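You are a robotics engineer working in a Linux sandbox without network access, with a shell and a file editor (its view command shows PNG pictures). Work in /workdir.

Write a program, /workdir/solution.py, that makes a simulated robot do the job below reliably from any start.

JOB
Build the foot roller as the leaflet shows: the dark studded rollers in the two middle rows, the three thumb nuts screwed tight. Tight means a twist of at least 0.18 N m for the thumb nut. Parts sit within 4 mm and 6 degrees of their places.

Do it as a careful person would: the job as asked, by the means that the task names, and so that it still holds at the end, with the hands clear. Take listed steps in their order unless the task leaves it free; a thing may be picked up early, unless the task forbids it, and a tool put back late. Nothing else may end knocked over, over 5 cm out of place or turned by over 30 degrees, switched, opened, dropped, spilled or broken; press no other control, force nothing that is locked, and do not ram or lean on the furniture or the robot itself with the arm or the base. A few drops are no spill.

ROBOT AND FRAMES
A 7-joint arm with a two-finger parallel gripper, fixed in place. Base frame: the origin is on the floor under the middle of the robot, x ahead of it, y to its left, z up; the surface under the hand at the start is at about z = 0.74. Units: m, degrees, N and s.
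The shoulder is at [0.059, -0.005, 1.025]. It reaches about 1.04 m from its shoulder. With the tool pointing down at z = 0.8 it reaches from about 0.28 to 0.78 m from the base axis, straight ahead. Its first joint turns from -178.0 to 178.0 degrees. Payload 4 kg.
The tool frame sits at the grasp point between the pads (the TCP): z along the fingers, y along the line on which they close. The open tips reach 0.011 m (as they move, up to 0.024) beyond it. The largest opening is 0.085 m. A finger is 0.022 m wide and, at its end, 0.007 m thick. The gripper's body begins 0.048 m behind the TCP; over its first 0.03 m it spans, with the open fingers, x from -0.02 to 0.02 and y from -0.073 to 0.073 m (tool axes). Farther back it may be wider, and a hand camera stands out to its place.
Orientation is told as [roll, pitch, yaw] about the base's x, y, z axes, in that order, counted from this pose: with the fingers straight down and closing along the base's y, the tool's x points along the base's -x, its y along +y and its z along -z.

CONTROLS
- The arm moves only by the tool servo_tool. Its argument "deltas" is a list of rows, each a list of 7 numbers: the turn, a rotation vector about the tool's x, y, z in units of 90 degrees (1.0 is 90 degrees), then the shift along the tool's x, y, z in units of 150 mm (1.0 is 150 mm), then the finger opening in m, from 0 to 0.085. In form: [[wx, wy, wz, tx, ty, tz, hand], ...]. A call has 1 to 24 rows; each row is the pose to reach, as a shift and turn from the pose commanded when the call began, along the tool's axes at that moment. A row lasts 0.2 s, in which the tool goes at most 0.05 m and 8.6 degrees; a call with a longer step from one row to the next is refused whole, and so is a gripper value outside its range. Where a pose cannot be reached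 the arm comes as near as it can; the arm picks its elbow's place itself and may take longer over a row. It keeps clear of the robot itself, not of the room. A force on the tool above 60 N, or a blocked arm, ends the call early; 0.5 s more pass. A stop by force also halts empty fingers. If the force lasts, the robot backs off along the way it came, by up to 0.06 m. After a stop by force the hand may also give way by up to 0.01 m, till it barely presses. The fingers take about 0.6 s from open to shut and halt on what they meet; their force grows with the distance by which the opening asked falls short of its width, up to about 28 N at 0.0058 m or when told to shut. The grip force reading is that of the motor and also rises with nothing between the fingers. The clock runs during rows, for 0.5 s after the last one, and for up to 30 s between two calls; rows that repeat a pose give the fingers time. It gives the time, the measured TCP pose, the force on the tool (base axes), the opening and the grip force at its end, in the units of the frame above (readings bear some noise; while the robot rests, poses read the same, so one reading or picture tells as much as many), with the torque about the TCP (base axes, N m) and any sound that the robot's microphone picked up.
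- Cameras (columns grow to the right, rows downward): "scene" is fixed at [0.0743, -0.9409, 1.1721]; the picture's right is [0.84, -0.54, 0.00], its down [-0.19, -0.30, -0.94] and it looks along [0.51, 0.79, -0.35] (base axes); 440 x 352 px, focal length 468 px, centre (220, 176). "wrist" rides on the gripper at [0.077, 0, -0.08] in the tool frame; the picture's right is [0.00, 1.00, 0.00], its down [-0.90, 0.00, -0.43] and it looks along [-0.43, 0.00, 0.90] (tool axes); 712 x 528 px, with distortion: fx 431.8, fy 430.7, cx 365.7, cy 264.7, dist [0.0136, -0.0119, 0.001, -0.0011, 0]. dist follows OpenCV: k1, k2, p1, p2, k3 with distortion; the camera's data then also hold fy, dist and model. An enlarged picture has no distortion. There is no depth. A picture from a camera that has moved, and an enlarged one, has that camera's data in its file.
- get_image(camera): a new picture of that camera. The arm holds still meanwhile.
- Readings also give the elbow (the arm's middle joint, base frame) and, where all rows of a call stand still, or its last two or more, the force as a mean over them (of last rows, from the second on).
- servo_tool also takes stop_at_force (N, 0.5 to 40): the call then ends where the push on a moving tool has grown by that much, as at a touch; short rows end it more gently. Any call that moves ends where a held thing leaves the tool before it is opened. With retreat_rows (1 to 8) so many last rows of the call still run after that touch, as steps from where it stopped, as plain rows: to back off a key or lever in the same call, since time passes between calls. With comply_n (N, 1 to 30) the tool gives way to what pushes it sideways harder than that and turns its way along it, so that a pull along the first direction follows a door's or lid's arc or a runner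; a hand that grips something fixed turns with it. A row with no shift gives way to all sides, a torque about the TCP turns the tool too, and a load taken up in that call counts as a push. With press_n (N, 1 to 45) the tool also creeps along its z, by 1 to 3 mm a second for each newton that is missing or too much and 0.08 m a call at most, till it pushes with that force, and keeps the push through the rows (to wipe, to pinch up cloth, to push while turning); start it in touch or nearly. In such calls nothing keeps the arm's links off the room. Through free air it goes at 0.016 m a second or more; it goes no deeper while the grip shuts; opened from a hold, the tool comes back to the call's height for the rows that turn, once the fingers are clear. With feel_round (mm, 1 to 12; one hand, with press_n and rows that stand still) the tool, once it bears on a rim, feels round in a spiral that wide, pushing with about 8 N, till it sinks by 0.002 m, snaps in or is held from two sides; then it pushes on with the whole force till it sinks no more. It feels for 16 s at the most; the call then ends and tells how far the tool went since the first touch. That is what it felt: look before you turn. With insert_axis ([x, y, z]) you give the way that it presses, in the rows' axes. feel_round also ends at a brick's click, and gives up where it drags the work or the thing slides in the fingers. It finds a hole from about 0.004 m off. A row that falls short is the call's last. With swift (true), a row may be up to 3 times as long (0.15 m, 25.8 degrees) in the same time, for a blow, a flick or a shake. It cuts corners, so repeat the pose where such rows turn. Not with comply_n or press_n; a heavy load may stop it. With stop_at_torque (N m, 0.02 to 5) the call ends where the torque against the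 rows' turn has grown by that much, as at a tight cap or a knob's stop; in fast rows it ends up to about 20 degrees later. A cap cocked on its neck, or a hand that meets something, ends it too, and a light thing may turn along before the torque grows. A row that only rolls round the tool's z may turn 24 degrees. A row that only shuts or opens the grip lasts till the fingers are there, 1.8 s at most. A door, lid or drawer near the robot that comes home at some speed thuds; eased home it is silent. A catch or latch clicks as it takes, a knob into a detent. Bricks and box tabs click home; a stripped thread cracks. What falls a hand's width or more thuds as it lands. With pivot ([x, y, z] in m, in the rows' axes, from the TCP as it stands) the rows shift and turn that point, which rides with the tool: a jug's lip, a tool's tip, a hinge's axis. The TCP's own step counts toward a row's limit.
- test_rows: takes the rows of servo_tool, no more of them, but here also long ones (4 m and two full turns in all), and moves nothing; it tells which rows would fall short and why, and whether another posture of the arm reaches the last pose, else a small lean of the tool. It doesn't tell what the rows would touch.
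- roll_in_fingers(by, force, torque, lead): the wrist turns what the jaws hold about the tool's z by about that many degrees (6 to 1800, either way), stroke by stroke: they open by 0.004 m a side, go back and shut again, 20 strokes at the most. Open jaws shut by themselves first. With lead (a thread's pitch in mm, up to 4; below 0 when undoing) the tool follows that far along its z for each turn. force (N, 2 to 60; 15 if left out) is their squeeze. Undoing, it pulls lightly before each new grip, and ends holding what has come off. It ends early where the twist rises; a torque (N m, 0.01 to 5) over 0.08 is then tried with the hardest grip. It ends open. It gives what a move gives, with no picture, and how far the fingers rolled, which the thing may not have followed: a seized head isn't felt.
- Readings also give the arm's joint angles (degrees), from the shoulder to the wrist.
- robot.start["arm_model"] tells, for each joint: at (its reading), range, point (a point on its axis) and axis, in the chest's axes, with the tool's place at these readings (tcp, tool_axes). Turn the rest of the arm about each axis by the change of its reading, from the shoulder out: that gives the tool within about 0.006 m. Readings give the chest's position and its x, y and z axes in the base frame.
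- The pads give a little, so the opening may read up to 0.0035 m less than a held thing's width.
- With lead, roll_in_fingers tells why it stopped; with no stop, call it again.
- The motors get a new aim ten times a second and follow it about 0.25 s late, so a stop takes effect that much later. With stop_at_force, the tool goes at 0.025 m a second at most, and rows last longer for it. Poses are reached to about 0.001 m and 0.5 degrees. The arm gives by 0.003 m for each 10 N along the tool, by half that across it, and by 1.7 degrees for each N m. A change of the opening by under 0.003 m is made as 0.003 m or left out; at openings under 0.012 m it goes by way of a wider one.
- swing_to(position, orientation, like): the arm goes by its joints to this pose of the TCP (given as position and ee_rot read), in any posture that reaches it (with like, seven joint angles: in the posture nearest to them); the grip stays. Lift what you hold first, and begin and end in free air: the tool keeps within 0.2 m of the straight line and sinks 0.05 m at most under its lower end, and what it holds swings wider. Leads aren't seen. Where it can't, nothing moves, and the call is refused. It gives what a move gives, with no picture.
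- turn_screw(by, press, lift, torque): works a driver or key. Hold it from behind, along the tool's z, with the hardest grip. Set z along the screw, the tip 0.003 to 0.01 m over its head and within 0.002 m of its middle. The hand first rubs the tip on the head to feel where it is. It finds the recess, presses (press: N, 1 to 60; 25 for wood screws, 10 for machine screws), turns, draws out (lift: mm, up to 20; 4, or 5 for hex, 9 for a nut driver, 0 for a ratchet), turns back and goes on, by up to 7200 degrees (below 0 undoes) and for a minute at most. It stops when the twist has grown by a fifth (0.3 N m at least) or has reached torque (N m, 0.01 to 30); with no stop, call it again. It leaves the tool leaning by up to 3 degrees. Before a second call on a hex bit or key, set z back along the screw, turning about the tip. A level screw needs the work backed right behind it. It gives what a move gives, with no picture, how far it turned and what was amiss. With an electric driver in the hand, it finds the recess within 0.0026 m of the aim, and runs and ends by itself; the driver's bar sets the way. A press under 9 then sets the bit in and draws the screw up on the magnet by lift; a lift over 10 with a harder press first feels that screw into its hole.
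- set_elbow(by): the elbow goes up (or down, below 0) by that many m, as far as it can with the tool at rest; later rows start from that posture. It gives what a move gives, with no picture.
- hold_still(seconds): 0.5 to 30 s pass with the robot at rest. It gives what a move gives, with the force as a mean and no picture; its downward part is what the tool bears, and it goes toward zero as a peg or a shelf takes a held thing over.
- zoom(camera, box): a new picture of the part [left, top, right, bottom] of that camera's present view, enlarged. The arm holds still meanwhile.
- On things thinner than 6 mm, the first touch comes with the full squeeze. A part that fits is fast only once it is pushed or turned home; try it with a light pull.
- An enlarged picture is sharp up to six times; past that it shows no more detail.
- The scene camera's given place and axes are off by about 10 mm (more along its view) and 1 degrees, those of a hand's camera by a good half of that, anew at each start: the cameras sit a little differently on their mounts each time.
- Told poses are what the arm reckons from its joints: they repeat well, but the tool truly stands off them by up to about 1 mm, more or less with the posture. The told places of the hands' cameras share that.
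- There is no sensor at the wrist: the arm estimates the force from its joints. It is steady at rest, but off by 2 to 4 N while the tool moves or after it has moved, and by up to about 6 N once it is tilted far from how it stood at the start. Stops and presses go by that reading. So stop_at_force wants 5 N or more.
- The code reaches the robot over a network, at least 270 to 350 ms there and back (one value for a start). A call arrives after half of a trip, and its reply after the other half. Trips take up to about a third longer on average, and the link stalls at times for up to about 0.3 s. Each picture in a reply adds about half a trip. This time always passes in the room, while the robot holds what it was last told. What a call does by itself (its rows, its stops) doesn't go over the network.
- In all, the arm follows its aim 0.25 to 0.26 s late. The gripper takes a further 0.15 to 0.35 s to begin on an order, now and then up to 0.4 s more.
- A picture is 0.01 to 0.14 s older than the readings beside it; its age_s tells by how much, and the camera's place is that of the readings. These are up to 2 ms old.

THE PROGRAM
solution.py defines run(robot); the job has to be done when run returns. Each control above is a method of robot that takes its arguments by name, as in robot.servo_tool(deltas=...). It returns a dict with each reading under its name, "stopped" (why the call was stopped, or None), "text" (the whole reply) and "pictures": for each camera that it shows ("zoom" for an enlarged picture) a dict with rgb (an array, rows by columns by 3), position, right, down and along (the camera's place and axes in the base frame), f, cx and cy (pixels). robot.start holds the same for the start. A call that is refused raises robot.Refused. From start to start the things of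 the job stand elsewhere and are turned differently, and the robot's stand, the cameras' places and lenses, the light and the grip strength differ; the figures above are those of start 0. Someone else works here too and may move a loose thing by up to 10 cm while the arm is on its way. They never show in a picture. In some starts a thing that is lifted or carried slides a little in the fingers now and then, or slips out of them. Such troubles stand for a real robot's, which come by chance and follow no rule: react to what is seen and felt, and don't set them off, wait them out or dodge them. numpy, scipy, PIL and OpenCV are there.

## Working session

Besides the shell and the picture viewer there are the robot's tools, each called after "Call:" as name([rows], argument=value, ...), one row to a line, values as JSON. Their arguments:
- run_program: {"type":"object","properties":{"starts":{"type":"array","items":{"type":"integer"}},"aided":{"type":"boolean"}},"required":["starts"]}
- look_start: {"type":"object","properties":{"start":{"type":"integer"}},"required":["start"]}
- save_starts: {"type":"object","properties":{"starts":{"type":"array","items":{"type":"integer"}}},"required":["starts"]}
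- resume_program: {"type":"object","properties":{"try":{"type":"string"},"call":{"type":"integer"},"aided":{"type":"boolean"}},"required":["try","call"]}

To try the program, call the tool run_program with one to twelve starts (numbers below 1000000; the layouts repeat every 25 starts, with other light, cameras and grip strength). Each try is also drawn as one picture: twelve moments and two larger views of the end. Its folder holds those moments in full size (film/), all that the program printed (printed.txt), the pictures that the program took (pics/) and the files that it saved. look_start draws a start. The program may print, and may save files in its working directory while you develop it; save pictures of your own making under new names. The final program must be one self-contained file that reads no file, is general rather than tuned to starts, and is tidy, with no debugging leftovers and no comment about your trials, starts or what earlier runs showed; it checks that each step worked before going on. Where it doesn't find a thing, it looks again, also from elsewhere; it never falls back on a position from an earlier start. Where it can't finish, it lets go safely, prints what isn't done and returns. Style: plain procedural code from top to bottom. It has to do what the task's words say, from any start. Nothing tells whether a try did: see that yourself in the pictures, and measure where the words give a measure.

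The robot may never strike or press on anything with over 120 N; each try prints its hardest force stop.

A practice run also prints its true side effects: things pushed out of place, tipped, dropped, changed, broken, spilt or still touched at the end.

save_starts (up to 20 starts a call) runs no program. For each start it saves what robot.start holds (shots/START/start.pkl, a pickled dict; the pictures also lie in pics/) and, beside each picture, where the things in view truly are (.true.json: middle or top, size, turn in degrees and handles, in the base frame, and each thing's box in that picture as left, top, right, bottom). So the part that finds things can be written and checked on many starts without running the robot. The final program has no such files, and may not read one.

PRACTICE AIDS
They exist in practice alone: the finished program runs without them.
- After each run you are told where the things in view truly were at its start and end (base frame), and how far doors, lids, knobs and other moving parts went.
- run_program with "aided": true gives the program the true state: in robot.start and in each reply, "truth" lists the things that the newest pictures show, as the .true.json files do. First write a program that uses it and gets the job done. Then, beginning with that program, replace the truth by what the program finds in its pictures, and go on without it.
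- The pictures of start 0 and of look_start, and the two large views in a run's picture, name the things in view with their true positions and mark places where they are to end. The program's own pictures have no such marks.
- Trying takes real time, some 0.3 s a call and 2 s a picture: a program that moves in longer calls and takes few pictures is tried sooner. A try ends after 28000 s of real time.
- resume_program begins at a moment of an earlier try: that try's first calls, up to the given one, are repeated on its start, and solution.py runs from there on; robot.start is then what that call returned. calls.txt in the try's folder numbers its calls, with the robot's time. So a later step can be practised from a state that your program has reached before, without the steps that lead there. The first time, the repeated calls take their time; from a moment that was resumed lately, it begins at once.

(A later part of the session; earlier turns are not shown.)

View /workdir/tmp/a.png

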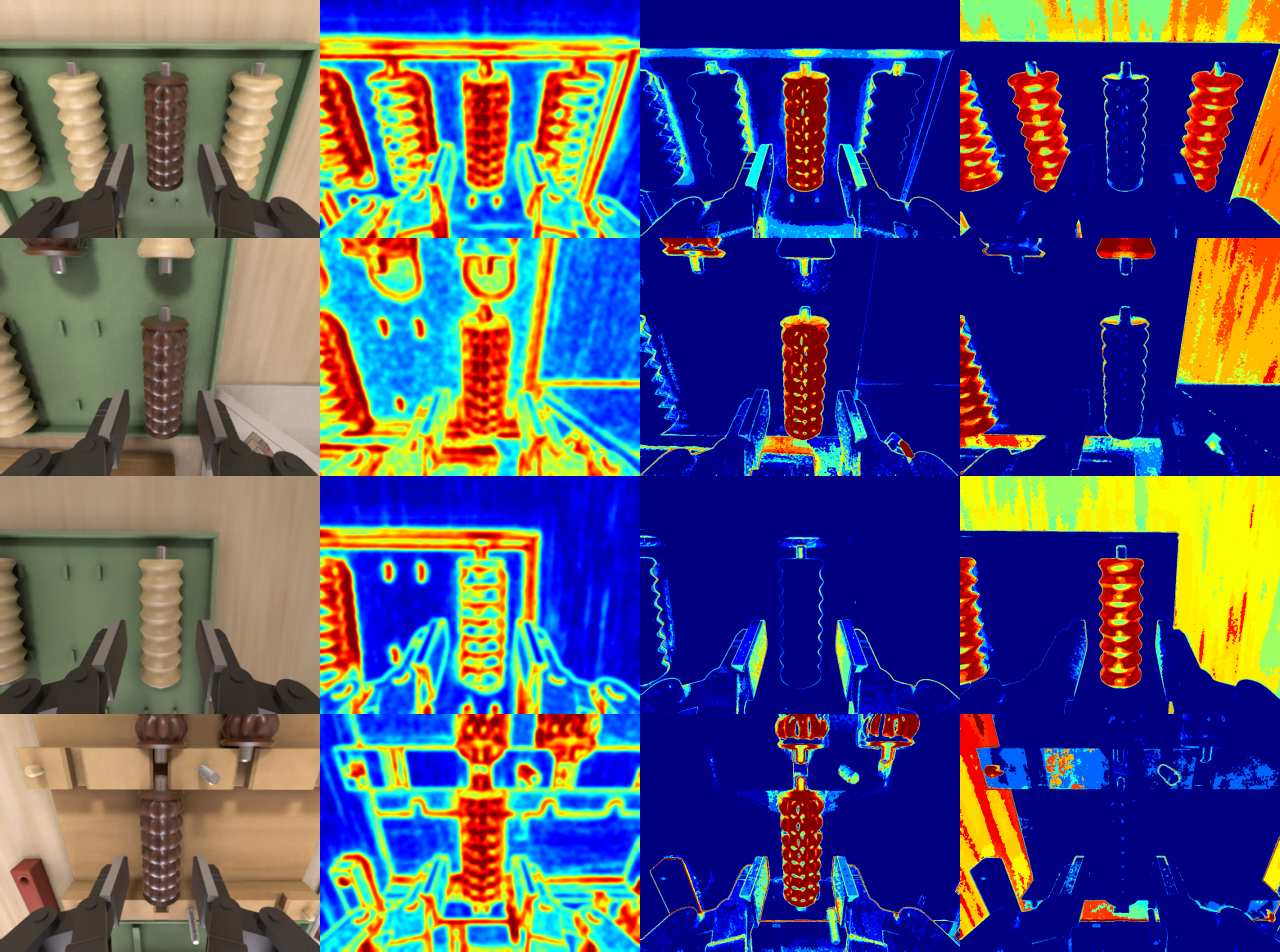

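```bash
cd /workdir; ls; ls src tmp | head -80; wc -l src/*; cat tmp/build.sh
```

```text
pics
runs
shots
solution.py
src
src_v1
start0
tmp
src:
c1.py
dev.py
e1.py
e2.py
e3.py
e4.py
explib.py
p1_base.py
p2_shapes.py
p3_see.py
p4_room.py
p5_find.py
p6_steps.py
stress.py

tmp:
a.png
b.png
ba0.py
build.sh
col.py
cs0.pkl
cs1.pkl
d1.py
d2.py
d3.py
d4.py
d5.py
d6.py
d7.py
d8.py
d9.py
e.py
ed.py
ef.py
ev.sh
f1.py
f2.py
fit0.py
geo.py
lay.py
lf.py
lg.sh
mont.py
mounts.pkl
o1.txt
o2.txt
off.py
outl.py
r1.py
scenes.png
t1.py
t2.py
t3.py
t4.py
t5.py
t6.py
t7.py
t8.py
t9.py
wrists.png
   17 src/c1.py
   78 src/dev.py
   22 src/e1.py
   51 src/e2.py
   23 src/e3.py
   30 src/e4.py
   63 src/explib.py
  219 src/p1_base.py
  215 src/p2_shapes.py
  225 src/p3_see.py
  222 src/p4_room.py
  299 src/p5_find.py
  254 src/p6_steps.py
   25 src/stress.py
 1743 total
#!/bin/bash
cd /workdir
if [ "$1" = final ]; then cat src/p[0-9]*.py > solution.py; else cat src/p[0-9]*.py $2 src/dev.py > solution.py; fi
python -c "import ast;ast.parse(open('solution.py').read())" && wc -l solution.py
```

```bash
cd /workdir; cat src/p1*.py src/p2*.py
```

```text
"""Builds the foot roller: studded rollers, ribbed rollers, cover rails, thumb nuts.

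Every part is found by fitting its outline to wrist pictures: where it lies, again just before it is
gripped, in the fingers above its place, and once more after it has been let go.
Lengths are in m and angles in degrees. A pose is a 4 x 4 matrix in the base frame.
"""
from functools import cache
from itertools import product
from types import SimpleNamespace

import cv2
import numpy as np
from numpy.linalg import inv, norm
from scipy import fft, ndimage
from scipy.optimize import least_squares
from scipy.spatial.transform import Rotation

X, Y, Z = np.eye(3)

# The robot.
FINGERS_DOWN = np.diag([-1.0, 1.0, -1.0])
SHOULDER = np.array([0.06, 0.0, 1.025])
WRIST_TO_TCP, FULL_REACH, EASY_REACH, NEAREST_WRIST = 0.3095, 0.729, 0.69, 0.28
TIP, PAD, OPEN, FINGER_LINK = 0.024, 0.011, 0.085, 0.0575

# The frame: x runs along its three walls, z up from the table.
TABLE = 0.74
WALL_Y, WALL_HALF, WALL_END, WALL_TOP, FLOOR_TOP = 0.119, 0.012, 0.111, 0.039, 0.0148
WALLS, ROWS, HOLES = (-WALL_Y, 0.0, WALL_Y), (-0.078, -0.026, 0.026, 0.078), (-0.1, 0.0, 0.1)
NOTCH_HALF, NOTCH_MOUTH, NOTCH_BLIND, LIP_Z = 0.0046, 0.0062, 0.0148, 0.0378
AXLE_Z, DOWEL_TOP, STUD_TOP = 0.033, 0.049, 0.069

# The other things, each about its middle, with x along its length.
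HALF = {"studded": (0.046, 0.016, 0.016), "ribbed": (0.046, 0.016, 0.016), "rail": (0.111, 0.009, 0.01),
        "nut": (0.013, 0.013, 0.0085), "frame": (WALL_END, WALL_Y + WALL_HALF, WALL_TOP)}
ROLLERS = ("studded", "ribbed")
PIN, PIN_END, END_RIM, FLANGE = 0.0035, 0.054, 0.014, 0.0435
RIB_PITCH, RIB_GROOVE, BEAD_PITCH, BEAD_GROOVE, BEAD_TOP = 0.01229, 0.003, 0.01215, 0.0014, 0.0156
BORE, BORE_Z = 0.0036, 0.0085
NUT_FACE, KNURL, KNURL_Z, COLLAR, COLLAR_Z = 0.0115, 0.0128, (-0.0037, 0.007), 0.0075, (-0.0085, -0.0055)
TRAY_FLOOR, TRAY_CLEATS, TRAY_TOP, TRAY_RIM, CLEAT_X = 0.006, 0.012, 0.016, 0.005, 0.06
FOOT_X, FOOT_Y, BOARD_Z, BOARD_LENGTH, BOARD_LEAN = 0.0965, 0.21, 0.0085, 0.296, 30
NUT_TRAVEL, NUT_LEAD, SNUG_TORQUE, TIGHT_TORQUES = 0.006, 1.0, 0.15, (0.27, 0.23, 0.21)

# Colours beside the table's: bounds of log(red / green), log(green / blue) and log(green).
TINTS = {"studded": ((0.04, -0.3, -3), (0.42, 0.25, -0.55)), "ribbed": ((-0.1, -0.03, -0.75), (0.1, 0.2, 1)),
         "rail": ((0.33, -0.4, -3), (2, 0.3, 1)), "nut": ((-0.1, 0.33, -1.3), (0.4, 3, 1)),
         "tray": ((-2, -0.02, -2), (-0.13, 0.4, 1)), "frame": ((0.05, 0.08, -1.2), (0.25, 0.33, 1))}
FAINT, RIBBING, EDGE_NOISE, VIEW_DISTANCE = 0.025, 0.3, 1.5, 0.23
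LEVEL_SPREAD = (0.003, 0.003, 0.001, 0.5, 0.5, 3)
FREE_SPREAD = {"studded": (0.003, 0.003, 0.003, 0.1, 5, 5), "ribbed": (0.003, 0.003, 0.003, 0.1, 5, 5),
               "rail": (0.003, 0.003, 0.003, 10, 3, 3), "nut": (0.003, 0.003, 0.003, 20, 20, 0.1)}

# How each part is taken: its width, the opening round it, how far below its middle the fingertips go, and the
# height over its seat to look from; then the leans of the hand along it and the shifts of the grip to choose from.
ROLLER_GRIP = SimpleNamespace(width=0.031, opening=0.042, depth=0.006, hover=0.028, pitches=(0, 15, -15, 30, -30, 45),
                              alongs=(0, -0.012, 0.012, -0.024, 0.024, -0.036, 0.036), asides=(0, -0.003, 0.003),
                              highers=(0, 0.0015, 0.003, 0.0045))
RAIL_GRIP = SimpleNamespace(width=0.018, opening=0.029, depth=0.005, hover=0.04, pitches=(20, 10, 0, 30, 40, 50),
                            alongs=(0, -0.052, 0.052, -0.09, 0.09), asides=(0, -0.003, 0.003),
                            highers=(0, 0.003, 0.006, 0.009))
NUT_GRIP = SimpleNamespace(width=0.0256, opening=0.036, depth=0.004, hover=0.024, pitches=range(0, 68, 2),
                           alongs=(0, -0.004, 0.004), asides=(0, -0.004, 0.004, -0.012, 0.012),
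                           highers=(0, 0.002, 0.0035, 0.005, 0.0066))
GRIPS = {"studded": ROLLER_GRIP, "ribbed": ROLLER_GRIP, "rail": RAIL_GRIP, "nut": NUT_GRIP}
LOOK_UP, PRESS, CARRY_Z, FIRM_LOSS, ATTEMPTS = 0.03, 0.003, TABLE + 0.085, 0.0062, 9

# The leaflet's steps: each part with its seat in the frame.
STEPS = ([(kind, (x, y, AXLE_Z), 90) for kind, rows in (("studded", ROWS[1:3]), ("ribbed", ROWS[::3]))
          for y in (WALL_Y / 2, -WALL_Y / 2) for x in rows]
         + [("rail", (0, y, WALL_TOP + HALF["rail"][2]), 0) for y in WALLS[::-1]]
         + [("nut", (0, y, WALL_TOP + 2 * HALF["rail"][2] + HALF["nut"][2]), 0) for y in WALLS[::-1]])

# Where to look from: over the table (x, y, lean), and round the frame (x, y, z, yaw, lean, lean's heading).
OVERVIEW_Z = 1.05
OVERVIEW = [(0.56, -0.1, 32), (0.56, -0.45, 32), (0.66, -0.55, 50), (0.56, 0.25, 32),
            (0.36, 0.25, 25), (0.36, -0.1, 25), (0.36, -0.45, 25)]
ASIDES = (0.0, 0.08, -0.08)
WORK_SPACE = np.array([[0.15, -0.8, TABLE + 0.009], [1.05, 0.65, TABLE + 0.08]])
FRAME_VIEWS = [(0, 0, 0.19, 180, 0, 0), (0, -0.03, 0.16, 90, 25, -90), (0, 0, 0.16, 180, 25, 0),
               (0, 0.03, 0.16, 270, 25, 90)]

S = SimpleNamespace()


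# ---------------------------------------------------------------- poses

def turn(vector):
    return Rotation.from_rotvec(vector, degrees=True).as_matrix()


def pose(place=(0, 0, 0), axes=np.eye(3)):
    result = np.eye(4)
    result[:3, :3], result[:3, 3] = axes, place
    return result


def small_move(change):
    """The pose for a shift followed by a rotation vector in radians."""
    return pose(change[:3], cv2.Rodrigues(np.array(change[3:], float))[0])


def carry(frame, points):
    return np.asarray(points) @ frame[:3, :3].T + frame[:3, 3]


def shifted(frame, by):
    return pose(frame[:3, 3] + by, frame[:3, :3])


def gap(a, b):
    """Distance and angle between two poses."""
    return norm(a[:3, 3] - b[:3, 3]), np.degrees(Rotation.from_matrix(a[:3, :3].T @ b[:3, :3]).magnitude())


def near(a, b, distance, angle):
    return gap(a, b)[0] < distance and gap(a, b)[1] < angle


def heading(vector):
    return np.degrees(np.arctan2(vector[..., 1], vector[..., 0]))


def nearest_angle(angle, to):
    return to + (angle - to + 180) % 360 - 180


def attitude(yaw, lean=0.0, toward=0.0):
    """Tool axes: turned by yaw, then with the fingers leaning toward a heading."""
    return turn(turn(toward * Z) @ -Y * lean) @ turn(yaw * Z) @ FINGERS_DOWN


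def yaw_and_lean(axes):
    """Splits tool axes into a yaw and the rotation vector of their lean."""
    hinge = np.cross(-Z, axes[:, 2])
    lean = hinge / max(norm(hinge), 1e-9) * np.degrees(np.arctan2(norm(hinge), -axes[2, 2]))
    return heading((turn(-lean) @ axes @ FINGERS_DOWN)[:, 0]), lean


def easy_yaw(place):
    """The yaw at which the last joint stands in the middle of its range."""
    return 180 + heading(place - SHOULDER)


def stretch(tool):
    """The wrist's distance from the shoulder, for one or many poses of the tool."""
    return norm(tool[..., :3, 3] - WRIST_TO_TCP * tool[..., :3, 2] - SHOULDER, axis=-1)


# ---------------------------------------------------------------- moving

def read(reply, turned=0.0):
    """Notes the readings. The yaw is counted on past a full turn, as the wrist is wound."""
    axes = Rotation.from_euler("xyz", reply["ee_rot"], degrees=True).as_matrix() @ FINGERS_DOWN
    S.tool = pose(reply["position"], axes)
    S.yaw = nearest_angle(yaw_and_lean(axes)[0], S.yaw + turned)
    S.width = reply["gripper_width"]
    S.joints = np.array(reply["joint angles"])
    return reply


def line_to(start, goal, yaw, step):
    """Poses on the straight way to the goal, turning within the last joint's range, and the yaw at the end."""
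    lean = yaw_and_lean(start[:3, :3])[1]
    end_yaw, end_lean = yaw_and_lean(goal[:3, :3])
    end_yaw = nearest_angle(end_yaw, yaw if gap(start, goal)[1] < 20 else easy_yaw(goal[:3, 3]))
    count = int(np.ceil(0.01 + max(gap(start, goal)[0] / step, (abs(end_yaw - yaw) + norm(end_lean - lean)) / 7)))
    shares = np.arange(1, count + 1) / count
    if count > 2:
        shares = np.r_[0.4, np.arange(1, count), count - 0.4, count] / count
    return [pose(start[:3, 3] + s * (goal[:3, 3] - start[:3, 3]),
                 turn(lean + s * (end_lean - lean)) @ attitude(yaw + s * (end_yaw - yaw))) for s in shares], end_yaw


def move(goal, step=0.04, touch=None):
    """Goes straight to the goal, or till a touch of that force. Tells whether nothing stopped it."""
    way = line_to(S.tool, goal, S.yaw, step)[0] + [goal]
    limit = {"stop_at_force": touch} if touch else {}
    aim = S.tool
    for first in range(0, len(way), 22):
        rows = []
        for row in way[first:first + 22]:
            delta = inv(aim) @ row
            rotation = Rotation.from_matrix(delta[:3, :3]).as_rotvec(degrees=True)
            rows.append(np.r_[rotation / 90, delta[:3, 3] / 0.15, S.opening].tolist())
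        if read(S.robot.servo_tool(deltas=rows, **limit))["stopped"]:
            return False
        aim = row
    return True


def align(goal):
    """Goes to the goal and takes out what error is left."""
    for _ in range(4):
        distance, angle = gap(S.tool, goal)
        if distance < 0.0004 and angle < 0.2:
            break
        if not move(goal, step=0.025):
            return False
    return gap(S.tool, goal)[0] < 0.002


def set_fingers(opening):
    if opening != S.opening:
        S.opening = float(opening)
        read(S.robot.servo_tool(deltas=[[0, 0, 0, 0, 0, 0, S.opening]]))


def swing(goal):
    """Goes to a goal high over the table with the elbow up and the wrist unwound."""
    like = [-heading(goal[:3, 3] - SHOULDER), 25, 0, 80, 0, 45, 0]
    orientation = Rotation.from_matrix(goal[:3, :3] @ FINGERS_DOWN).as_euler("xyz", degrees=True)
    try:
        reply = S.robot.swing_to(position=goal[:3, 3].tolist(), orientation=orientation.tolist(), like=like)
    except S.robot.Refused:
        move(goal)
    else:
        read(reply, easy_yaw(goal[:3, 3]) - S.yaw)


# ---------------------------------------------------------------- shapes

def thing(kind, place):
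    return SimpleNamespace(kind=kind, place=place, solids=solids(kind))


def teeth():
    """The stretches of a wall between its notches."""
    cuts = [-WALL_END] + [row + side * NOTCH_MOUTH for row in ROWS for side in (-1, 1)] + [WALL_END]
    return list(zip(cuts[::2], cuts[1::2]))


def box(xs, ys, zs, axis=None):
    """A solid between these bounds; with an axis, the cylinder within them."""
    bounds = np.sort([xs, ys, zs])
    return pose(bounds.mean(1)), (bounds[:, 1] - bounds[:, 0]) / 2, axis


def about(half, middle=0.0):
    return middle - half, middle + half


@cache
def solids(kind):
    if kind == "frame":
        found = [box(about(WALL_END), about(WALL_Y), (0, FLOOR_TOP))]
        for y in WALLS:
            found.append(box(about(WALL_END), about(WALL_HALF, y), (0, AXLE_Z - PIN)))
            found += [box(xs, about(WALL_HALF, y), (0, WALL_TOP)) for xs in teeth()]
            found += [box(about(0.003, x), about(0.003, y), (WALL_TOP, top), 2)
                      for x, top in zip(HOLES, (DOWEL_TOP, STUD_TOP, DOWEL_TOP))]
        return found
    if kind == "leaflet":
        board = pose([-FOOT_X, 0, BOARD_Z], turn(BOARD_LEAN * Y)) @ pose([0.005, 0, BOARD_LENGTH / 2])
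        return [(board, np.array([0.005, FOOT_Y, BOARD_LENGTH / 2]), None),
                box(about(FOOT_X), about(FOOT_Y), (0, 0.002)), box((0, FOOT_X), about(FOOT_Y - 0.03), (0, 0.15))]
    x, y, z = HALF[kind]
    if kind in ROLLERS:
        return [box(about(x), about(y), about(z), 0), box(about(PIN_END), about(PIN), about(PIN), 0)]
    return [box(about(x), about(y), about(z), 2 if kind == "nut" else None)]


def tray(place, x, y):
    """A tray of these half sizes, with the cleats that the rails lie on."""
    found = [box(about(x), about(y), (0, TRAY_FLOOR))]
    for side in (-1, 1):
        found += [box(about(0.005, side * CLEAT_X), about(y), (0, TRAY_CLEATS)),
                  box((side * x, side * (x - TRAY_RIM)), about(y), (0, TRAY_TOP)),
                  box(about(x), (side * y, side * (y - TRAY_RIM)), (0, TRAY_TOP))]
    return SimpleNamespace(kind="tray", place=place, solids=found, half=np.array([x, y]))


def link(start, end, half_width):
    """A bar of the finger's linkage between two pivots in the tool's y-z plane."""
    span = np.subtract(end, start)
    place = pose([0, *np.add(start, end) / 2], turn(heading(span) * X))
    return place, np.array([half_width, norm(span) / 2 + 0.005, 0.0065]), None


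def finger_swing(opening):
    """The angle in radians of the links that carry the fingers, and how far the tips are then drawn back."""
    swung = np.arccos((opening / 2 - 0.0055) / FINGER_LINK)
    return swung, FINGER_LINK * (1 - np.sin(swung))


@cache
def finger_solids(opening):
    """The pads and the links that carry them, in the tool frame."""
    swung, back = finger_swing(opening)
    y, z = opening / 2, -0.0205 - back
    elbow = np.array([0.0306, -0.0835]) + 0.0317 * np.array([np.cos(swung - 0.99), np.sin(swung - 0.99)])
    found = []
    for side in (-1, 1):
        flip = np.array([side, 1])
        knuckle, wrist = flip * (y + 0.0077, z), flip * (y + 0.0257, z - 0.0065)
        found += [box(about(PAD), (side * y, side * (y + 0.008)), (z + 0.028, TIP - back)),
                  box(about(PAD), (side * y, side * (y + 0.014)), (z, z + 0.028)),
                  link(knuckle, wrist, 0.014), link(wrist, flip * elbow, 0.009),
                  link(knuckle, flip * (0.0132, -0.0775), 0.0195)]
    return found


def hand_solids(opening):
    """The fingers, the palm, the wrist and what is fixed to it, in the tool frame."""
    return finger_solids(opening) + [
        box(about(0.02), about(0.058), (-0.095, -0.068)), box(about(0.038), about(0.038), (-0.17, -0.09), 2),
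        box(about(0.047), about(0.047), (-0.36, -0.15), 2), box((0.055, 0.097), about(0.017), (-0.117, -0.073)),
        box((-0.054, -0.03), about(0.018), (-0.117, -0.077)), box((0.03, 0.076), about(0.046), (-0.167, -0.123))]


def placed_solids(things):
    return [(one.place @ place, half, axis) for one in things for place, half, axis in one.solids]


def line(start, end, spacing=0.004):
    """Points along a straight edge, each with the edge's direction."""
    span = np.subtract(end, start)
    count = max(3, round(norm(span) / spacing))
    shares = (np.arange(count)[:, None] + 0.5) / count
    return np.hstack([start + shares * span, np.tile(span / norm(span), (count, 1))])


def arc(middle, u, v, radius, half_angle, count):
    angles = ((np.arange(count)[:, None] + 0.5) / count * 2 - 1) * half_angle
    return np.hstack([middle + radius * (np.cos(angles) * u + np.sin(angles) * v),
                      np.cos(angles) * v - np.sin(angles) * u])


def facing(axis, eye):
    """The eye's distance from an axis, the way toward it and the way across."""
    toward = eye - axis * (eye @ axis) + 1e-9
    return norm(toward), toward / norm(toward), np.cross(axis, toward / norm(toward))


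def drum_edges(axis, ends, radius, eye, count):
    """What is seen of a cylinder: its two sides, the near rim, part of the far one."""
    distance, u, v = facing(axis, eye)
    limb = np.arccos(min(radius / distance, 1))
    edges = []
    for end, outward in zip(ends, (-1, 1)):
        half_angle = np.pi if outward * (eye @ axis - end) > 0 else limb
        edges.append(arc(end * axis, u, v, radius, half_angle, round(count * half_angle / np.pi)))
    for side in (-1, 1) if limb > 0.5 else ():
        offset = radius * (np.cos(limb) * u + side * np.sin(limb) * v)
        edges.append(line(offset + ends[0] * axis, offset + ends[1] * axis, 0.003))
    return edges


def box_edges(half, eye, spacing):
    """The edges that bound a box as the eye sees it."""
    edges = []
    for (along, a, b), side_a, side_b in product(((0, 1, 2), (1, 2, 0), (2, 0, 1)), (-1, 1), (-1, 1)):
        if (side_a * eye[a] > half[a]) != (side_b * eye[b] > half[b]):
            x, y, z = np.diag(half)[[along, a, b]]
            edges.append(line(side_a * y + side_b * z - x, side_a * y + side_b * z + x, spacing))
    return edges


def roller_edges(kind, eye):
    """A roller's two wavy sides, its end rims and its pins."""
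    end, crest, _ = HALF[kind]
    along = np.arange(-end, end + 1e-6, 0.00025)[:, None]
    if kind == "ribbed":
        radius = crest - RIB_GROOVE * abs(np.cos(np.pi * along / RIB_PITCH))
    else:
        radius = BEAD_TOP - BEAD_GROOVE * abs(np.sin(np.pi * along / BEAD_PITCH))
    radius = np.where(abs(along) > FLANGE, np.interp(abs(along), (FLANGE, end), (crest, END_RIM)), radius)
    distance, u, v = facing(X, eye)
    angles = np.radians(np.arange(30, 150, 3))
    scale = distance / (max(distance, 2 * crest) - radius * np.cos(angles))
    xs = np.arange(-end + 0.001, end, 0.001)
    slots = np.rint((eye[0] + (along - eye[0]) * scale - xs[0]) / 0.001).astype(int).clip(-1, len(xs)) + 1
    width = np.zeros(len(xs) + 2)
    np.maximum.at(width, slots, radius * np.sin(angles) * scale)
    width, slope = width[1:-1, None], np.gradient(width[1:-1], 0.001)[:, None]
    edges = [np.hstack([xs[:, None] * X + side * width * v, (X + side * slope * v) / np.hypot(1, slope)])[::2]
             for side in (-1, 1)]
    for side in (-1, 1):
        edges.append(arc(side * end * X, u, v, END_RIM, np.pi, 32) if side * eye[0] > end
                     else arc(side * FLANGE * X, u, v, crest, 1.3, 16))
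        pin = drum_edges(X, sorted([side * end, side * PIN_END]), PIN, eye, 8)
        edges += [pin[side > 0]] + pin[2:]
    return edges


@cache
def frame_edges():
    """The walls' top edges, their feet on the floor and the lips of their notches."""
    edges = []
    for y, side in product(WALLS, (-1, 1)):
        face = y + side * WALL_HALF
        edges += [line([a + 0.001, face, WALL_TOP], [b - 0.001, face, WALL_TOP]) for a, b in teeth()]
        edges.append(line([side * WALL_END, y - WALL_HALF, WALL_TOP], [side * WALL_END, y + WALL_HALF, WALL_TOP]))
        if side * y > 0:
            continue
        edges.append(line([-WALL_END, face, FLOOR_TOP], [WALL_END, face, FLOOR_TOP], 0.01))
        back = face - side * NOTCH_BLIND if y else 0
        for row in ROWS:
            edges += [line([x, face, LIP_Z], [x, back, LIP_Z]) for x in about(NOTCH_HALF, row)]
            if y:
                edges.append(line([row - NOTCH_HALF, back, WALL_TOP], [row + NOTCH_HALF, back, WALL_TOP]))
    for x, side in product(about(WALL_END), (-1, 1)):
        edges.append(line([x, side * WALL_HALF, FLOOR_TOP], [x, side * (WALL_Y - WALL_HALF), FLOOR_TOP], 0.007))
    return edges


def outline(kind, eye):
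    """Edge points with their directions, as seen from an eye; all in the thing's own frame."""
    if kind == "frame":
        edges = list(frame_edges())
        for part in S.built:
            own = outline(part.kind, carry(inv(part.seat), eye))[::1 if part.kind == "rail" else 4]
            edges.append(np.hstack([carry(part.seat, own[:, :3]), own[:, 3:] @ part.seat[:3, :3].T]))
    elif kind in ROLLERS:
        edges = roller_edges(kind, eye)
    elif kind == "nut":
        edges = drum_edges(Z, KNURL_Z, KNURL, eye, 48)
        if eye[2] > 0.2 * norm(eye):
            edges[1] = arc(HALF[kind][2] * Z, X, Y, NUT_FACE, np.pi, 64)
        else:
            edges.append(drum_edges(Z, COLLAR_Z, COLLAR, eye, 32)[0])
        if eye[2] < -0.3 * norm(eye):
            edges.append(arc(COLLAR_Z[0] * Z, X, Y, BORE, np.pi, 24))
    elif kind == "rail":
        edges = box_edges(HALF[kind], eye, 0.004)
        edges += [arc(x * X + np.sign(eye[2]) * BORE_Z * Z, X, Y, BORE, np.pi, 16) for x in HOLES
                  if abs(eye[2]) > 0.6 * abs(eye[1])]
    else:
        slope = BOARD_LENGTH * turn(BOARD_LEAN * Y) @ Z
        edges = [line([-FOOT_X, -FOOT_Y, 0.002], [-FOOT_X, FOOT_Y, 0.002], 0.008)]
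        for y in about(FOOT_Y):
            corner = np.array([-FOOT_X, y, BOARD_Z])
            edges += [line([-FOOT_X, y, 0.002], [FOOT_X, y, 0.002]), line(corner, corner + slope)]
    return np.vstack(edges)
```

```bash
cd /workdir; cat src/p3*.py src/p4*.py
```

```text
# ---------------------------------------------------------------- seeing

def develop(picture):
    """A picture without distortion, with its tints and the lie of its edges."""
    lens = np.array([[picture["f"], 0, picture["cx"]], [0, picture.get("fy", picture["f"]), picture["cy"]], Z])
    maps = cv2.initUndistortRectifyMap(lens, np.array(picture.get("dist", np.zeros(5))), None, lens,
                                       picture["rgb"].shape[1::-1], cv2.CV_32FC1)
    image = cv2.remap(picture["rgb"].astype(np.float32), *maps, cv2.INTER_CUBIC, borderMode=cv2.BORDER_REPLICATE)
    red, green, blue = np.log(cv2.GaussianBlur(image, (0, 0), 1.2).clip(0) + 2).transpose(2, 0, 1)
    image = cv2.GaussianBlur(image, (0, 0), 0.7) / np.median(image)
    return SimpleNamespace(lens=lens, image=image, tints=np.dstack([red - green, green - blue, green]),
                           grain=grain_of(image), tool=S.tool, width=S.width)


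def grain_of(image):
    """For each pixel a complex number: twice the angle of the edge there, and up to 1 for its clearness."""
    slope = (cv2.Sobel(image, cv2.CV_32F, 1, 0) + 1j * cv2.Sobel(image, cv2.CV_32F, 0, 1)) / 8
    energy = (abs(slope) ** 2).sum(2)
    floor = (FAINT * (image.mean(2) + 0.2)) ** 2 + 0.3 * cv2.GaussianBlur(energy, (0, 0), 2.5)
    return -(slope ** 2).sum(2) / (energy + floor)


def look():
    read(S.robot.hold_still(seconds=0.5))
    return develop(S.robot.get_image(camera="wrist")["pictures"]["wrist"])


def eye_of(view):
    return (view.tool @ S.mount)[:3, 3]


def project(view, points):
    rays = carry(inv(view.tool @ S.mount), points) @ view.lens.T
    return rays[..., :2] / np.maximum(rays[..., 2:], 1e-3)


def sample(image, pixels):
    """The image's values at these pixels (rows, columns, 2); zero outside it."""
    pixels = pixels.astype(np.float32)
    if np.iscomplexobj(image):
        return sample(image.real.copy(), pixels) + 1j * sample(image.imag.copy(), pixels)
    return cv2.remap(image, pixels, None, cv2.INTER_LINEAR)


def in_sight(view, points, things):
    """Which points lie within the picture, hidden neither by the fingers nor by these things."""
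    pixels = project(view, points)
    seen = ((pixels > 4) & (pixels < np.array(view.image.shape[1::-1]) - 5)).all(1)
    fingers = [(view.tool @ place, half + S.doubt, None) for place, half, _ in finger_solids(round(view.width, 3))]
    for place, half, axis in fingers + placed_solids(things):
        half = half - 0.0003 if axis is None else half * np.where(np.arange(3) == axis, 0.98, 0.7)
        start = carry(inv(place), points)
        way = carry(inv(place), eye_of(view)) - start + 1e-12
        a, b = (-half - start) / way, (half - start) / way
        enter, leave = np.minimum(a, b).max(1), np.maximum(a, b).min(1)
        seen &= (enter > leave) | (leave < 0) | (enter > 1)
    return seen


def seen_edges(view, kind, place, others):
    """The edges in sight of a thing at that place, in its own frame, and their share of all its edges."""
    edges = outline(kind, carry(inv(place), eye_of(view)))
    own = [] if kind in ("rail", "nut") else [thing(kind, place)]
    if kind == "frame":
        own += [thing(part.kind, place @ part.seat) for part in S.built]
    seen = in_sight(view, carry(place, edges[:, :3]), own + list(others))
    return edges[seen], seen.mean()


def traced(view, edges, places):
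    """Where these edges fall in the picture, for one or many places, and which way they run there."""
    points, ahead = [p @ places[..., :3, :3].swapaxes(-1, -2) + places[..., None, :3, 3]
                     for p in (edges[:, :3], edges[:, :3] + 1e-4 * edges[:, 3:])]
    pixels = project(view, points)
    way = project(view, ahead) - pixels
    return pixels, way / (norm(way, axis=-1, keepdims=True) + 1e-12)


def agreement(view, edges, places, blur=0.0):
    """For each place, how well the picture's edges follow the thing's; 1 at best."""
    pixels, way = traced(view, edges, np.array(places))
    grain = view.grain
    if blur:
        grain = cv2.GaussianBlur(grain.real.copy(), (0, 0), blur) + 1j * cv2.GaussianBlur(grain.imag.copy(), (0, 0), blur)
    return (sample(grain, pixels) * (way[..., 0] - 1j * way[..., 1]) ** 2).real.sum(1) / max(len(edges), 10)


def edge_offsets(view, pixels, way, reach):
    """How far beside each point the picture has an edge of the same direction, and how clear that is."""
    across = way[:, ::-1] * (-1, 1)
    steps = np.arange(-reach - 1, reach + 1.1, 0.5)
    probes = pixels[:, None] + steps[:, None] * across[:, None]
    profile = sum(sample(view.image, probes + k * way[:, None]) for k in (-1, 0, 1)) / 3
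    slope = norm(profile[:, 2:] - profile[:, :-2], axis=2)
    clear = (sample(view.grain, probes[:, 2:-2]) * (way[:, :1] - 1j * way[:, 1:]) ** 2).real.clip(0)
    left, middle, right = slope[:, :-2], slope[:, 1:-1], slope[:, 2:]
    merit = clear * np.sqrt(middle) * ((middle >= left) & (middle > right)) * np.exp(-(steps[2:-2] / reach) ** 2)
    best = np.arange(len(pixels)), merit.argmax(1)
    bend = np.minimum(left - 2 * middle + right, -1e-9)[best]
    offsets = steps[2:-2][best[1]] + (0.25 * (left - right)[best] / bend).clip(-0.25, 0.25)
    return offsets, across, clear[best] * (merit[best] > 0)


def fit(views, kind, guess, spread, others=(), reaches=(6, 4, 3, 2, 2)):
    """Lays a thing's outline on the edges in these pictures.

    The spread tells how far it may be from the guess: along its axes and about them.
    The result has its place, its match with the pictures and the share of it that is in sight.
    """
    spread = np.r_[spread[:3], np.radians(spread[3:])]
    change, place = np.zeros(6), guess
    for reach in reaches:
        sights = [(view, *seen_edges(view, kind, place, others)) for view in views]
        sights = [sight for sight in sights if len(sight[1]) >= 10]
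        nudged = np.array([guess @ small_move(change + 1e-5 * unit) for unit in np.eye(6)])
        stiffness, pull = np.diag(spread ** -2.0), -change / spread ** 2
        for view, edges, _ in sights:
            pixels, way = traced(view, edges, place)
            offsets, across, clear = edge_offsets(view, pixels, way, reach)
            slopes = ((traced(view, edges, nudged)[0] - pixels) * across).sum(2).T / 1e-5
            weighted = slopes.T * clear / (1 + (2.5 * offsets / reach) ** 2) / EDGE_NOISE ** 2
            stiffness, pull = stiffness + weighted @ slopes, pull + weighted @ offsets
        change = change + np.linalg.solve(stiffness, pull)
        place = guess @ small_move(change)
    shares = sum(share for _, _, share in sights)
    match = sum(agreement(view, edges, [place])[0] * share for view, edges, share in sights) / (shares + 1e-9)
    return SimpleNamespace(**vars(thing(kind, place)), match=match, share=shares / len(views))


def around(guess, *moves):
    """All places that these shifts along a thing's axes and turns about them give."""
    moves = np.array(list(product(*moves)))
    changes = np.tile(np.eye(4), (len(moves), 1, 1))
    changes[:, :3, :3], changes[:, :3, 3] = turn(moves[:, 3:]), moves[:, :3]
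    return guess @ changes


def steps_to(limit, step):
    return np.arange(-round(limit / step), round(limit / step) + 1) * step


def best_of(views, kind, places, others=(), blur=1.5):
    """The one of these places at which the thing suits the pictures best. The middle one sets its outline."""
    scores = np.zeros(len(places))
    for view in views:
        edges, share = seen_edges(view, kind, places[len(places) // 2], others)
        for first in range(0, len(places) * (len(edges) >= 10), 10000):
            batch = slice(first, first + 10000)
            scores[batch] += share * agreement(view, edges[::len(edges) // 150 + 1], places[batch], blur)
    return places[scores.argmax() if scores.any() else len(places) // 2]


def colour_bins(view):
    bins = ((view.tints - S.table_tint) / (0.025, 0.04, 0.2) + 16).astype(int)
    return np.ravel_multi_index(bins.transpose(2, 0, 1), (32, 32, 32), mode="clip")


def histogram(bins):
    counts = np.bincount(bins.ravel(), minlength=32 ** 3) / max(1, bins.size)
    return ndimage.gaussian_filter(counts.reshape(32, 32, 32), 0.8).ravel()


def tinted(view, kind):
    """The pixels that have a kind's colour."""
    low, high = TINTS[kind]
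    tints = view.tints - S.table_tint
    return ((tints > low) & (tints < high)).all(2).astype(np.float32)


def likeness(view, kind):
    """The pixels that look like a kind. Rollers are told from wood and shade by their texture and learnt colours."""
    if kind not in S.palettes:
        return tinted(view, kind)
    bins = colour_bins(view)
    usual = (S.palettes[kind] > 0.7 * histogram(bins) + 1e-5)[bins]
    return tinted(view, kind) * usual * (cv2.GaussianBlur(abs(view.grain), (0, 0), 5) > RIBBING)


def silhouette(view, one):
    """The pixels that the main body of a thing covers."""
    corners = project(view, carry(one.place, skin(one.solids[0], 0.01))).clip(-9000, 9000).astype(np.int32)
    return cv2.fillConvexPoly(np.zeros(view.image.shape[:2], np.uint8), cv2.convexHull(corners), 1) > 0


def tint_share(view, one, others=()):
    """How much of a thing has its kind's colour."""
    half = HALF[one.kind]
    points = carry(one.place, np.array(list(product(np.linspace(-0.8, 0.8, 12), steps_to(0.6, 0.3), [0]))) * half)
    points = points[in_sight(view, points, others)]
    return sample(tinted(view, one.kind), project(view, points)[None]).mean() if len(points) else 0.0


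def level_grid(view, middle, span, cell, others):
    """A level grid round a point: its places, their pixels and which of them are in sight."""
    steps = steps_to(span, cell)
    grid = middle + steps[:, None, None] * Y + steps[None, :, None] * X
    free = in_sight(view, grid[::4, ::4].reshape(-1, 3), others).reshape(grid[::4, ::4].shape[:2])
    return grid, project(view, grid), cv2.resize(free.astype(np.float32), grid.shape[:2])


def spot(view, kind, middle, span, cell, others=()):
    """Likely places of things of a kind that lie level, within a span round a point at their height."""
    top = 0 if kind in ROLLERS else HALF[kind][2]
    depth = eye_of(view)[2] - middle[2] - top
    grid, pixels, free = level_grid(view, middle + top * Z, span, cell, others)
    smooth = cv2.GaussianBlur(view.image, (0, 0), 0.35 * cell * view.lens[0, 0] / depth)
    size = (fft.next_fast_len(len(grid) + round(max(HALF[kind]) / cell)),) * 2
    grain = fft.fft2(grain_of(sample(smooth, pixels)) * free, size)
    edges = outline(kind, (depth + top) * Z)
    flat = (edges[:, 0] + 1j * edges[:, 1]) * depth / (depth + top - edges[:, 2]) / cell
    best, best_yaw = np.zeros(grid.shape[:2]), np.zeros(grid.shape[:2])
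    for yaw in np.arange(0, np.pi, np.pi if kind == "nut" else 1.2 * cell / max(HALF[kind])):
        points, way = flat * np.exp(1j * yaw), (edges[:, 3] + 1j * edges[:, 4]) * np.exp(1j * yaw)
        stencil = np.zeros(size, np.complex64)
        np.add.at(stencil, (np.rint(points.imag).astype(int), np.rint(points.real).astype(int)), way ** 2)
        score = fft.ifft2(grain * fft.fft2(stencil).conj()).real[:len(grid), :len(grid)] / len(points)
        best_yaw[score > best] = np.degrees(yaw)
        best = np.maximum(best, score)
    colour = sample(tinted(view, kind), pixels) * free
    best *= cv2.GaussianBlur(colour, (0, 0), min(HALF[kind][:2]) / 2 / cell) > 0.3
    apart = 2 * round(0.008 / cell) + 1
    peaks = np.argwhere((best == cv2.dilate(best, np.ones((apart, apart)))) & (best > 0.1))
    peaks = sorted(map(tuple, peaks), key=lambda peak: -best[peak])
    return [pose(grid[peak] - top * Z, turn(best_yaw[peak] * Z)) for peak in peaks]

# ---------------------------------------------------------------- keeping clear

def built_parts():
    return [thing(part.kind, S.frame.place @ part.seat) for part in S.built]


def surroundings(without=None):
    return [one for one in S.fixtures + [S.frame] + built_parts() + S.loose if one is not without]


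def skin(solid, spacing):
    """Points on a solid's surface."""
    place, half, axis = solid
    points = np.array(list(product(*[np.linspace(-1, 1, int(2 * h / spacing) + 2) for h in half])))
    points = points[abs(points).max(1) == 1]
    if axis is not None:
        across = np.arange(3) != axis
        points[:, across] *= (abs(points[:, across]).max(1) / (norm(points[:, across], axis=1) + 1e-9))[:, None]
    return carry(place, points * half)


@cache
def hand_skin(opening):
    """Points on the hand, each with the room it needs beyond what the fingertips do."""
    found = []
    for solid in hand_solids(opening):
        back = -solid[0][2, 3]
        spacing, margin = (0.004, 0) if back < 0.015 else (0.006, 0.001) if back < 0.12 else (0.016, 0.01)
        points = skin(solid, spacing)
        found.append(np.c_[points, np.full(len(points), margin)])
    return np.vstack(found)


@cache
def swept_skin(opening, shut):
    """Points on the hand at an opening, and on its fingertips as they close from there."""
    tips = [hand_skin(round(width, 3)) for width in np.arange(shut, opening, 0.01)]
    return np.vstack([hand_skin(opening)] + [points[points[:, 2] > 0.005] for points in tips])


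def distances(points, placed):
    """How far each point is from the nearest of these solids, up to 0.05; negative inside one."""
    nearest = np.full(len(points), 0.05)
    low, high = points.min(0) - 0.05, points.max(0) + 0.05
    for place, half, axis in placed:
        extent = abs(place[:3, :3]) @ half
        if (place[:3, 3] + extent < low).any() or (place[:3, 3] - extent > high).any():
            continue
        local = (points - place[:3, 3]) @ place[:3, :3]
        outside = abs(local) - half
        if axis is not None:
            outside = np.c_[outside[:, axis], norm(np.delete(local, axis, 1), axis=1) - half[1]]
        nearest = np.minimum(nearest, norm(outside.clip(0), axis=1) + outside.max(1).clip(None, 0))
    return nearest


def clearances(points, placed):
    return np.minimum(distances(points, placed), points[:, 2] - TABLE)


def room(tools, points, placed):
    """The least room that these points, riding with the tool, have at any of these poses."""
    return min((clearances(carry(tool, points[:, :3]), placed) - points[:, 3]).min() for tool in tools)


def load_skin():
    """Points on the hand as it is now, and on what it holds."""
    points = hand_skin(round(S.width, 3))
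    for solid in placed_solids([S.held] if S.held else []):
        points = np.vstack([points, np.pad(skin(solid, 0.005), ((0, 0), (0, 1)))])
    return points


def upward(tool):
    """The steepest way up that stays between the fingers, for one or many poses of the tool."""
    way = Z - tool[..., :3, 1] * tool[..., 2:3, 1]
    return way / (norm(way, axis=-1, keepdims=True) + 1e-9)


def raised(tool, by):
    return shifted(tool, by * upward(tool))


def travel(goal, opening=None):
    """Goes to the goal over the top of things and round the leaflet. Tells whether it got there."""
    set_fingers(opening or S.opening)
    points, placed = load_skin(), placed_solids(surroundings())
    ends = [(end, room([end], points, placed)) for end in (S.tool, goal)]
    routes = [[goal]] if near(S.tool, goal, 0.05, 30) else []
    for up, back, out in sorted(product((0, 0.02, 0.05, 0.1, 0.2), (0, 0.05, 0.1, 0.2), (0, 0.04)), key=sum):
        corners = []
        for end in (S.tool, goal):
            over = shifted(end, max(0, CARRY_Z + up - carry(end, points[:, :3])[:, 2].min()) * Z)
            over[1, 3] += out * np.sign(end[1, 3] - S.frame.place[1, 3])
            corners.append([over, shifted(over, -back * end[:3, 2] * (1, 1, 0) - back * X / 2)][:1 + (back > 0)])
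        routes.append(corners[0] + corners[1][::-1] + [goal])
    least_lack, best_route = 0.008, None
    for route in routes:
        way, start, yaw = [], S.tool, S.yaw
        for corner in route:
            leg, yaw = line_to(start, corner, yaw, 0.012)
            way, start = way + leg, corner
        lack = max(stretch(np.array(way))) - FULL_REACH
        for tool in way:
            if lack < least_lack:
                wanted = min(0.012, *[left + 0.1 * gap(end, tool)[0] for end, left in ends])
                lack = max(lack, wanted - room([tool], points, placed))
        if lack < least_lack:
            least_lack, best_route = lack, route
        if lack < 0.001:
            break
    for corner in best_route or []:
        lowering = corner is goal and corner[2, 3] < S.tool[2, 3] - 0.005 and near(corner, S.tool, 0.12, 5)
        if not near(S.tool, corner, 0.002, 1) and not move(corner, 0.02 if S.held else 0.04, 10 * lowering):
            return False
    return near(S.tool, goal, 0.008, 5)


def cheapest(tools, costs, openings, shut=OPEN, without=None):
    """Of tool poses, each with a cost and an opening, the best that the arm reaches and the hand has room to shut at."""
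    wound = abs(nearest_angle(heading(np.cross(tools[:, :3, 1], Z)) - easy_yaw(tools[:, :3, 3]), 0))
    turned = np.degrees(np.arccos((((tools[:, :3, :3] * S.tool[:3, :3]).sum((1, 2)) - 1) / 2).clip(-1, 1)))
    costs = costs + (wound / 130) ** 2 + turned / 120 + 60 * (stretch(tools) - EASY_REACH).clip(0)
    wrists = tools[:, :2, 3] - WRIST_TO_TCP * tools[:, :2, 2]
    for tool in S.missed:
        alike = (tools[:, :3, :3] * tool[:3, :3]).sum((1, 2)) > 2.9
        costs = costs + 2 * alike * (norm(tools[:, :3, 3] - tool[:3, 3], axis=1) < 0.012)
    possible = (wound < 140) & (stretch(tools) < FULL_REACH - 0.004) & (norm(wrists, axis=1) > NEAREST_WRIST)
    possible &= tools[:, 2, 2] < -0.35
    tools, costs, openings, numbers = tools[possible], costs[possible], openings[possible], np.flatnonzero(possible)
    placed = placed_solids(surroundings(without))
    least = np.full(len(tools), 0.004)
    while len(tools):
        best = (costs + 1500 * (0.004 - least) + 10000 * (0.001 - least).clip(0)).argmin()
        points, lifts = swept_skin(openings[best], shut), (0, LOOK_UP / 2, LOOK_UP)
        rooms = np.array([clearances(carry(raised(tools[best], lift), points[:, :3]), placed) - points[:, 3]
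                          for lift in lifts])
        if rooms.min() > least[best] - 1e-5:
            return SimpleNamespace(tool=tools[best], opening=openings[best], number=numbers[best])
        # The tightest point of this pose is tried on all others at once.
        lift, point = np.unravel_index(rooms.argmin(), rooms.shape)
        same = openings == openings[best]
        there = tools[same, :3] @ np.r_[points[point, :3], 1] + lifts[lift] * upward(tools[same])
        least[same] = np.minimum(least[same], clearances(there, placed) - points[point, 3])
        tools, costs, openings, numbers, least = [values[least > -0.001]
                                                  for values in (tools, costs, openings, numbers, least)]
    return None


def level_like(place):
    """The same place and length direction, with z as far up as it goes."""
    x = place[:3, 0]
    y = np.cross(Z, x) / norm(np.cross(Z, x))
    return pose(place[:3, 3], np.c_[x, y, np.cross(x, y)])


def turnings(kind):
    """The turns that leave a part as it was."""
    if kind == "nut":
        return np.array([pose(axes=turn(yaw * Z)) for yaw in range(0, 360, 3)])
    spins = steps_to(48, 8) if kind in ROLLERS else [0]
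    return np.array([pose(axes=turn(yaw * Z) @ turn(spin * X)) for yaw in (0, 180) for spin in spins])


def sideways_lean(tools):
    return np.degrees(np.arcsin(abs(tools[..., 2, 1]).clip(0, 1)))


def ways_to_hold(part):
    """The frames in which to grip a part, best first, each with the best lean of the hand along it.

    Only the first leads to its seat; the others serve to get it out of where it lies and to turn it over.
    """
    if part.kind in ROLLERS:
        return [(level_like(part.place), 0)]
    if part.kind == "rail":
        return [(part.place @ pose(axes=turn(roll * X)), RAIL_GRIP.pitches[0]) for roll in (0, 90, -90)]
    return [(part.place, 0), (part.place @ pose(axes=turn(180 * X)), 45), (pose(part.place[:3, 3]), 0)]


def grip_pose(kind, pitch, along, aside, higher):
    """The tool's pose in a part's frame, and how much of the usual depth of the grip is lost with it."""
    sin, cos = abs(np.sin(np.radians(pitch))) + 1e-9, np.cos(np.radians(pitch))
    height = higher - GRIPS[kind].depth + PAD * (cos + sin)
    if kind == "nut":
        # A nut is met only along its middle, and first by the finger that still stands wide and drawn back.
        edge = height - min((PAD + along * sin) / cos, (PAD - along * cos) / sin)
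        higher = edge + NUT_GRIP.depth + finger_swing(NUT_GRIP.width + 2 * abs(aside))[1]
    return pose([along, aside, height], attitude(180, pitch)) @ pose((PAD - TIP) * Z), higher


def plan_grasp(part):
    """The tool pose and the opening with which to take a part, and whether that grip is firm; or None.

    Beside an obstacle the hand may stand off-centre, for a nut opened wider; the closing finger draws the part in.
    """
    grip = GRIPS[part.kind]
    choices = [(choice, *grip_pose(part.kind, *choice))
               for choice in product(grip.pitches, grip.alongs, grip.asides, grip.highers)]
    choices = [choice for choice in choices if choice[2] <= grip.highers[-1] + 0.002]
    for rank, (body, best_pitch) in enumerate(ways_to_hold(part)):
        bodies = body @ turnings(part.kind)
        tools, costs, openings = [], [], []
        for (pitch, along, aside, _), tool, lost in choices:
            tools.append(bodies @ tool)
            lean = np.degrees(np.arccos(-tools[-1][:, 2, 2].clip(-1, 1)))
            costs.append(abs(pitch - best_pitch) / 20 + (lean - abs(pitch)).clip(0) / 15 + sideways_lean(bodies) / 16
                         + 5 * abs(along) / HALF[part.kind][0] + abs(aside) / 0.005 + max(0, lost) / 0.0015)
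            openings.append(np.full(len(bodies), grip.opening + 2 * abs(aside) * (part.kind == "nut")))
        plan = cheapest(*map(np.concatenate, (tools, costs, openings)), grip.width, part)
        if plan:
            plan.firm = rank == 0 and choices[plan.number // len(bodies)][2] <= FIRM_LOSS
            return plan
    return None


def plan_seating(seat):
    """The tool pose that brings the held part into its seat, or None."""
    tools = seat @ turnings(S.held.kind) @ inv(S.held.place)
    grip = GRIPS[S.held.kind]
    return cheapest(tools, sideways_lean(tools) / 16, np.full(len(tools), grip.opening), grip.width)
```

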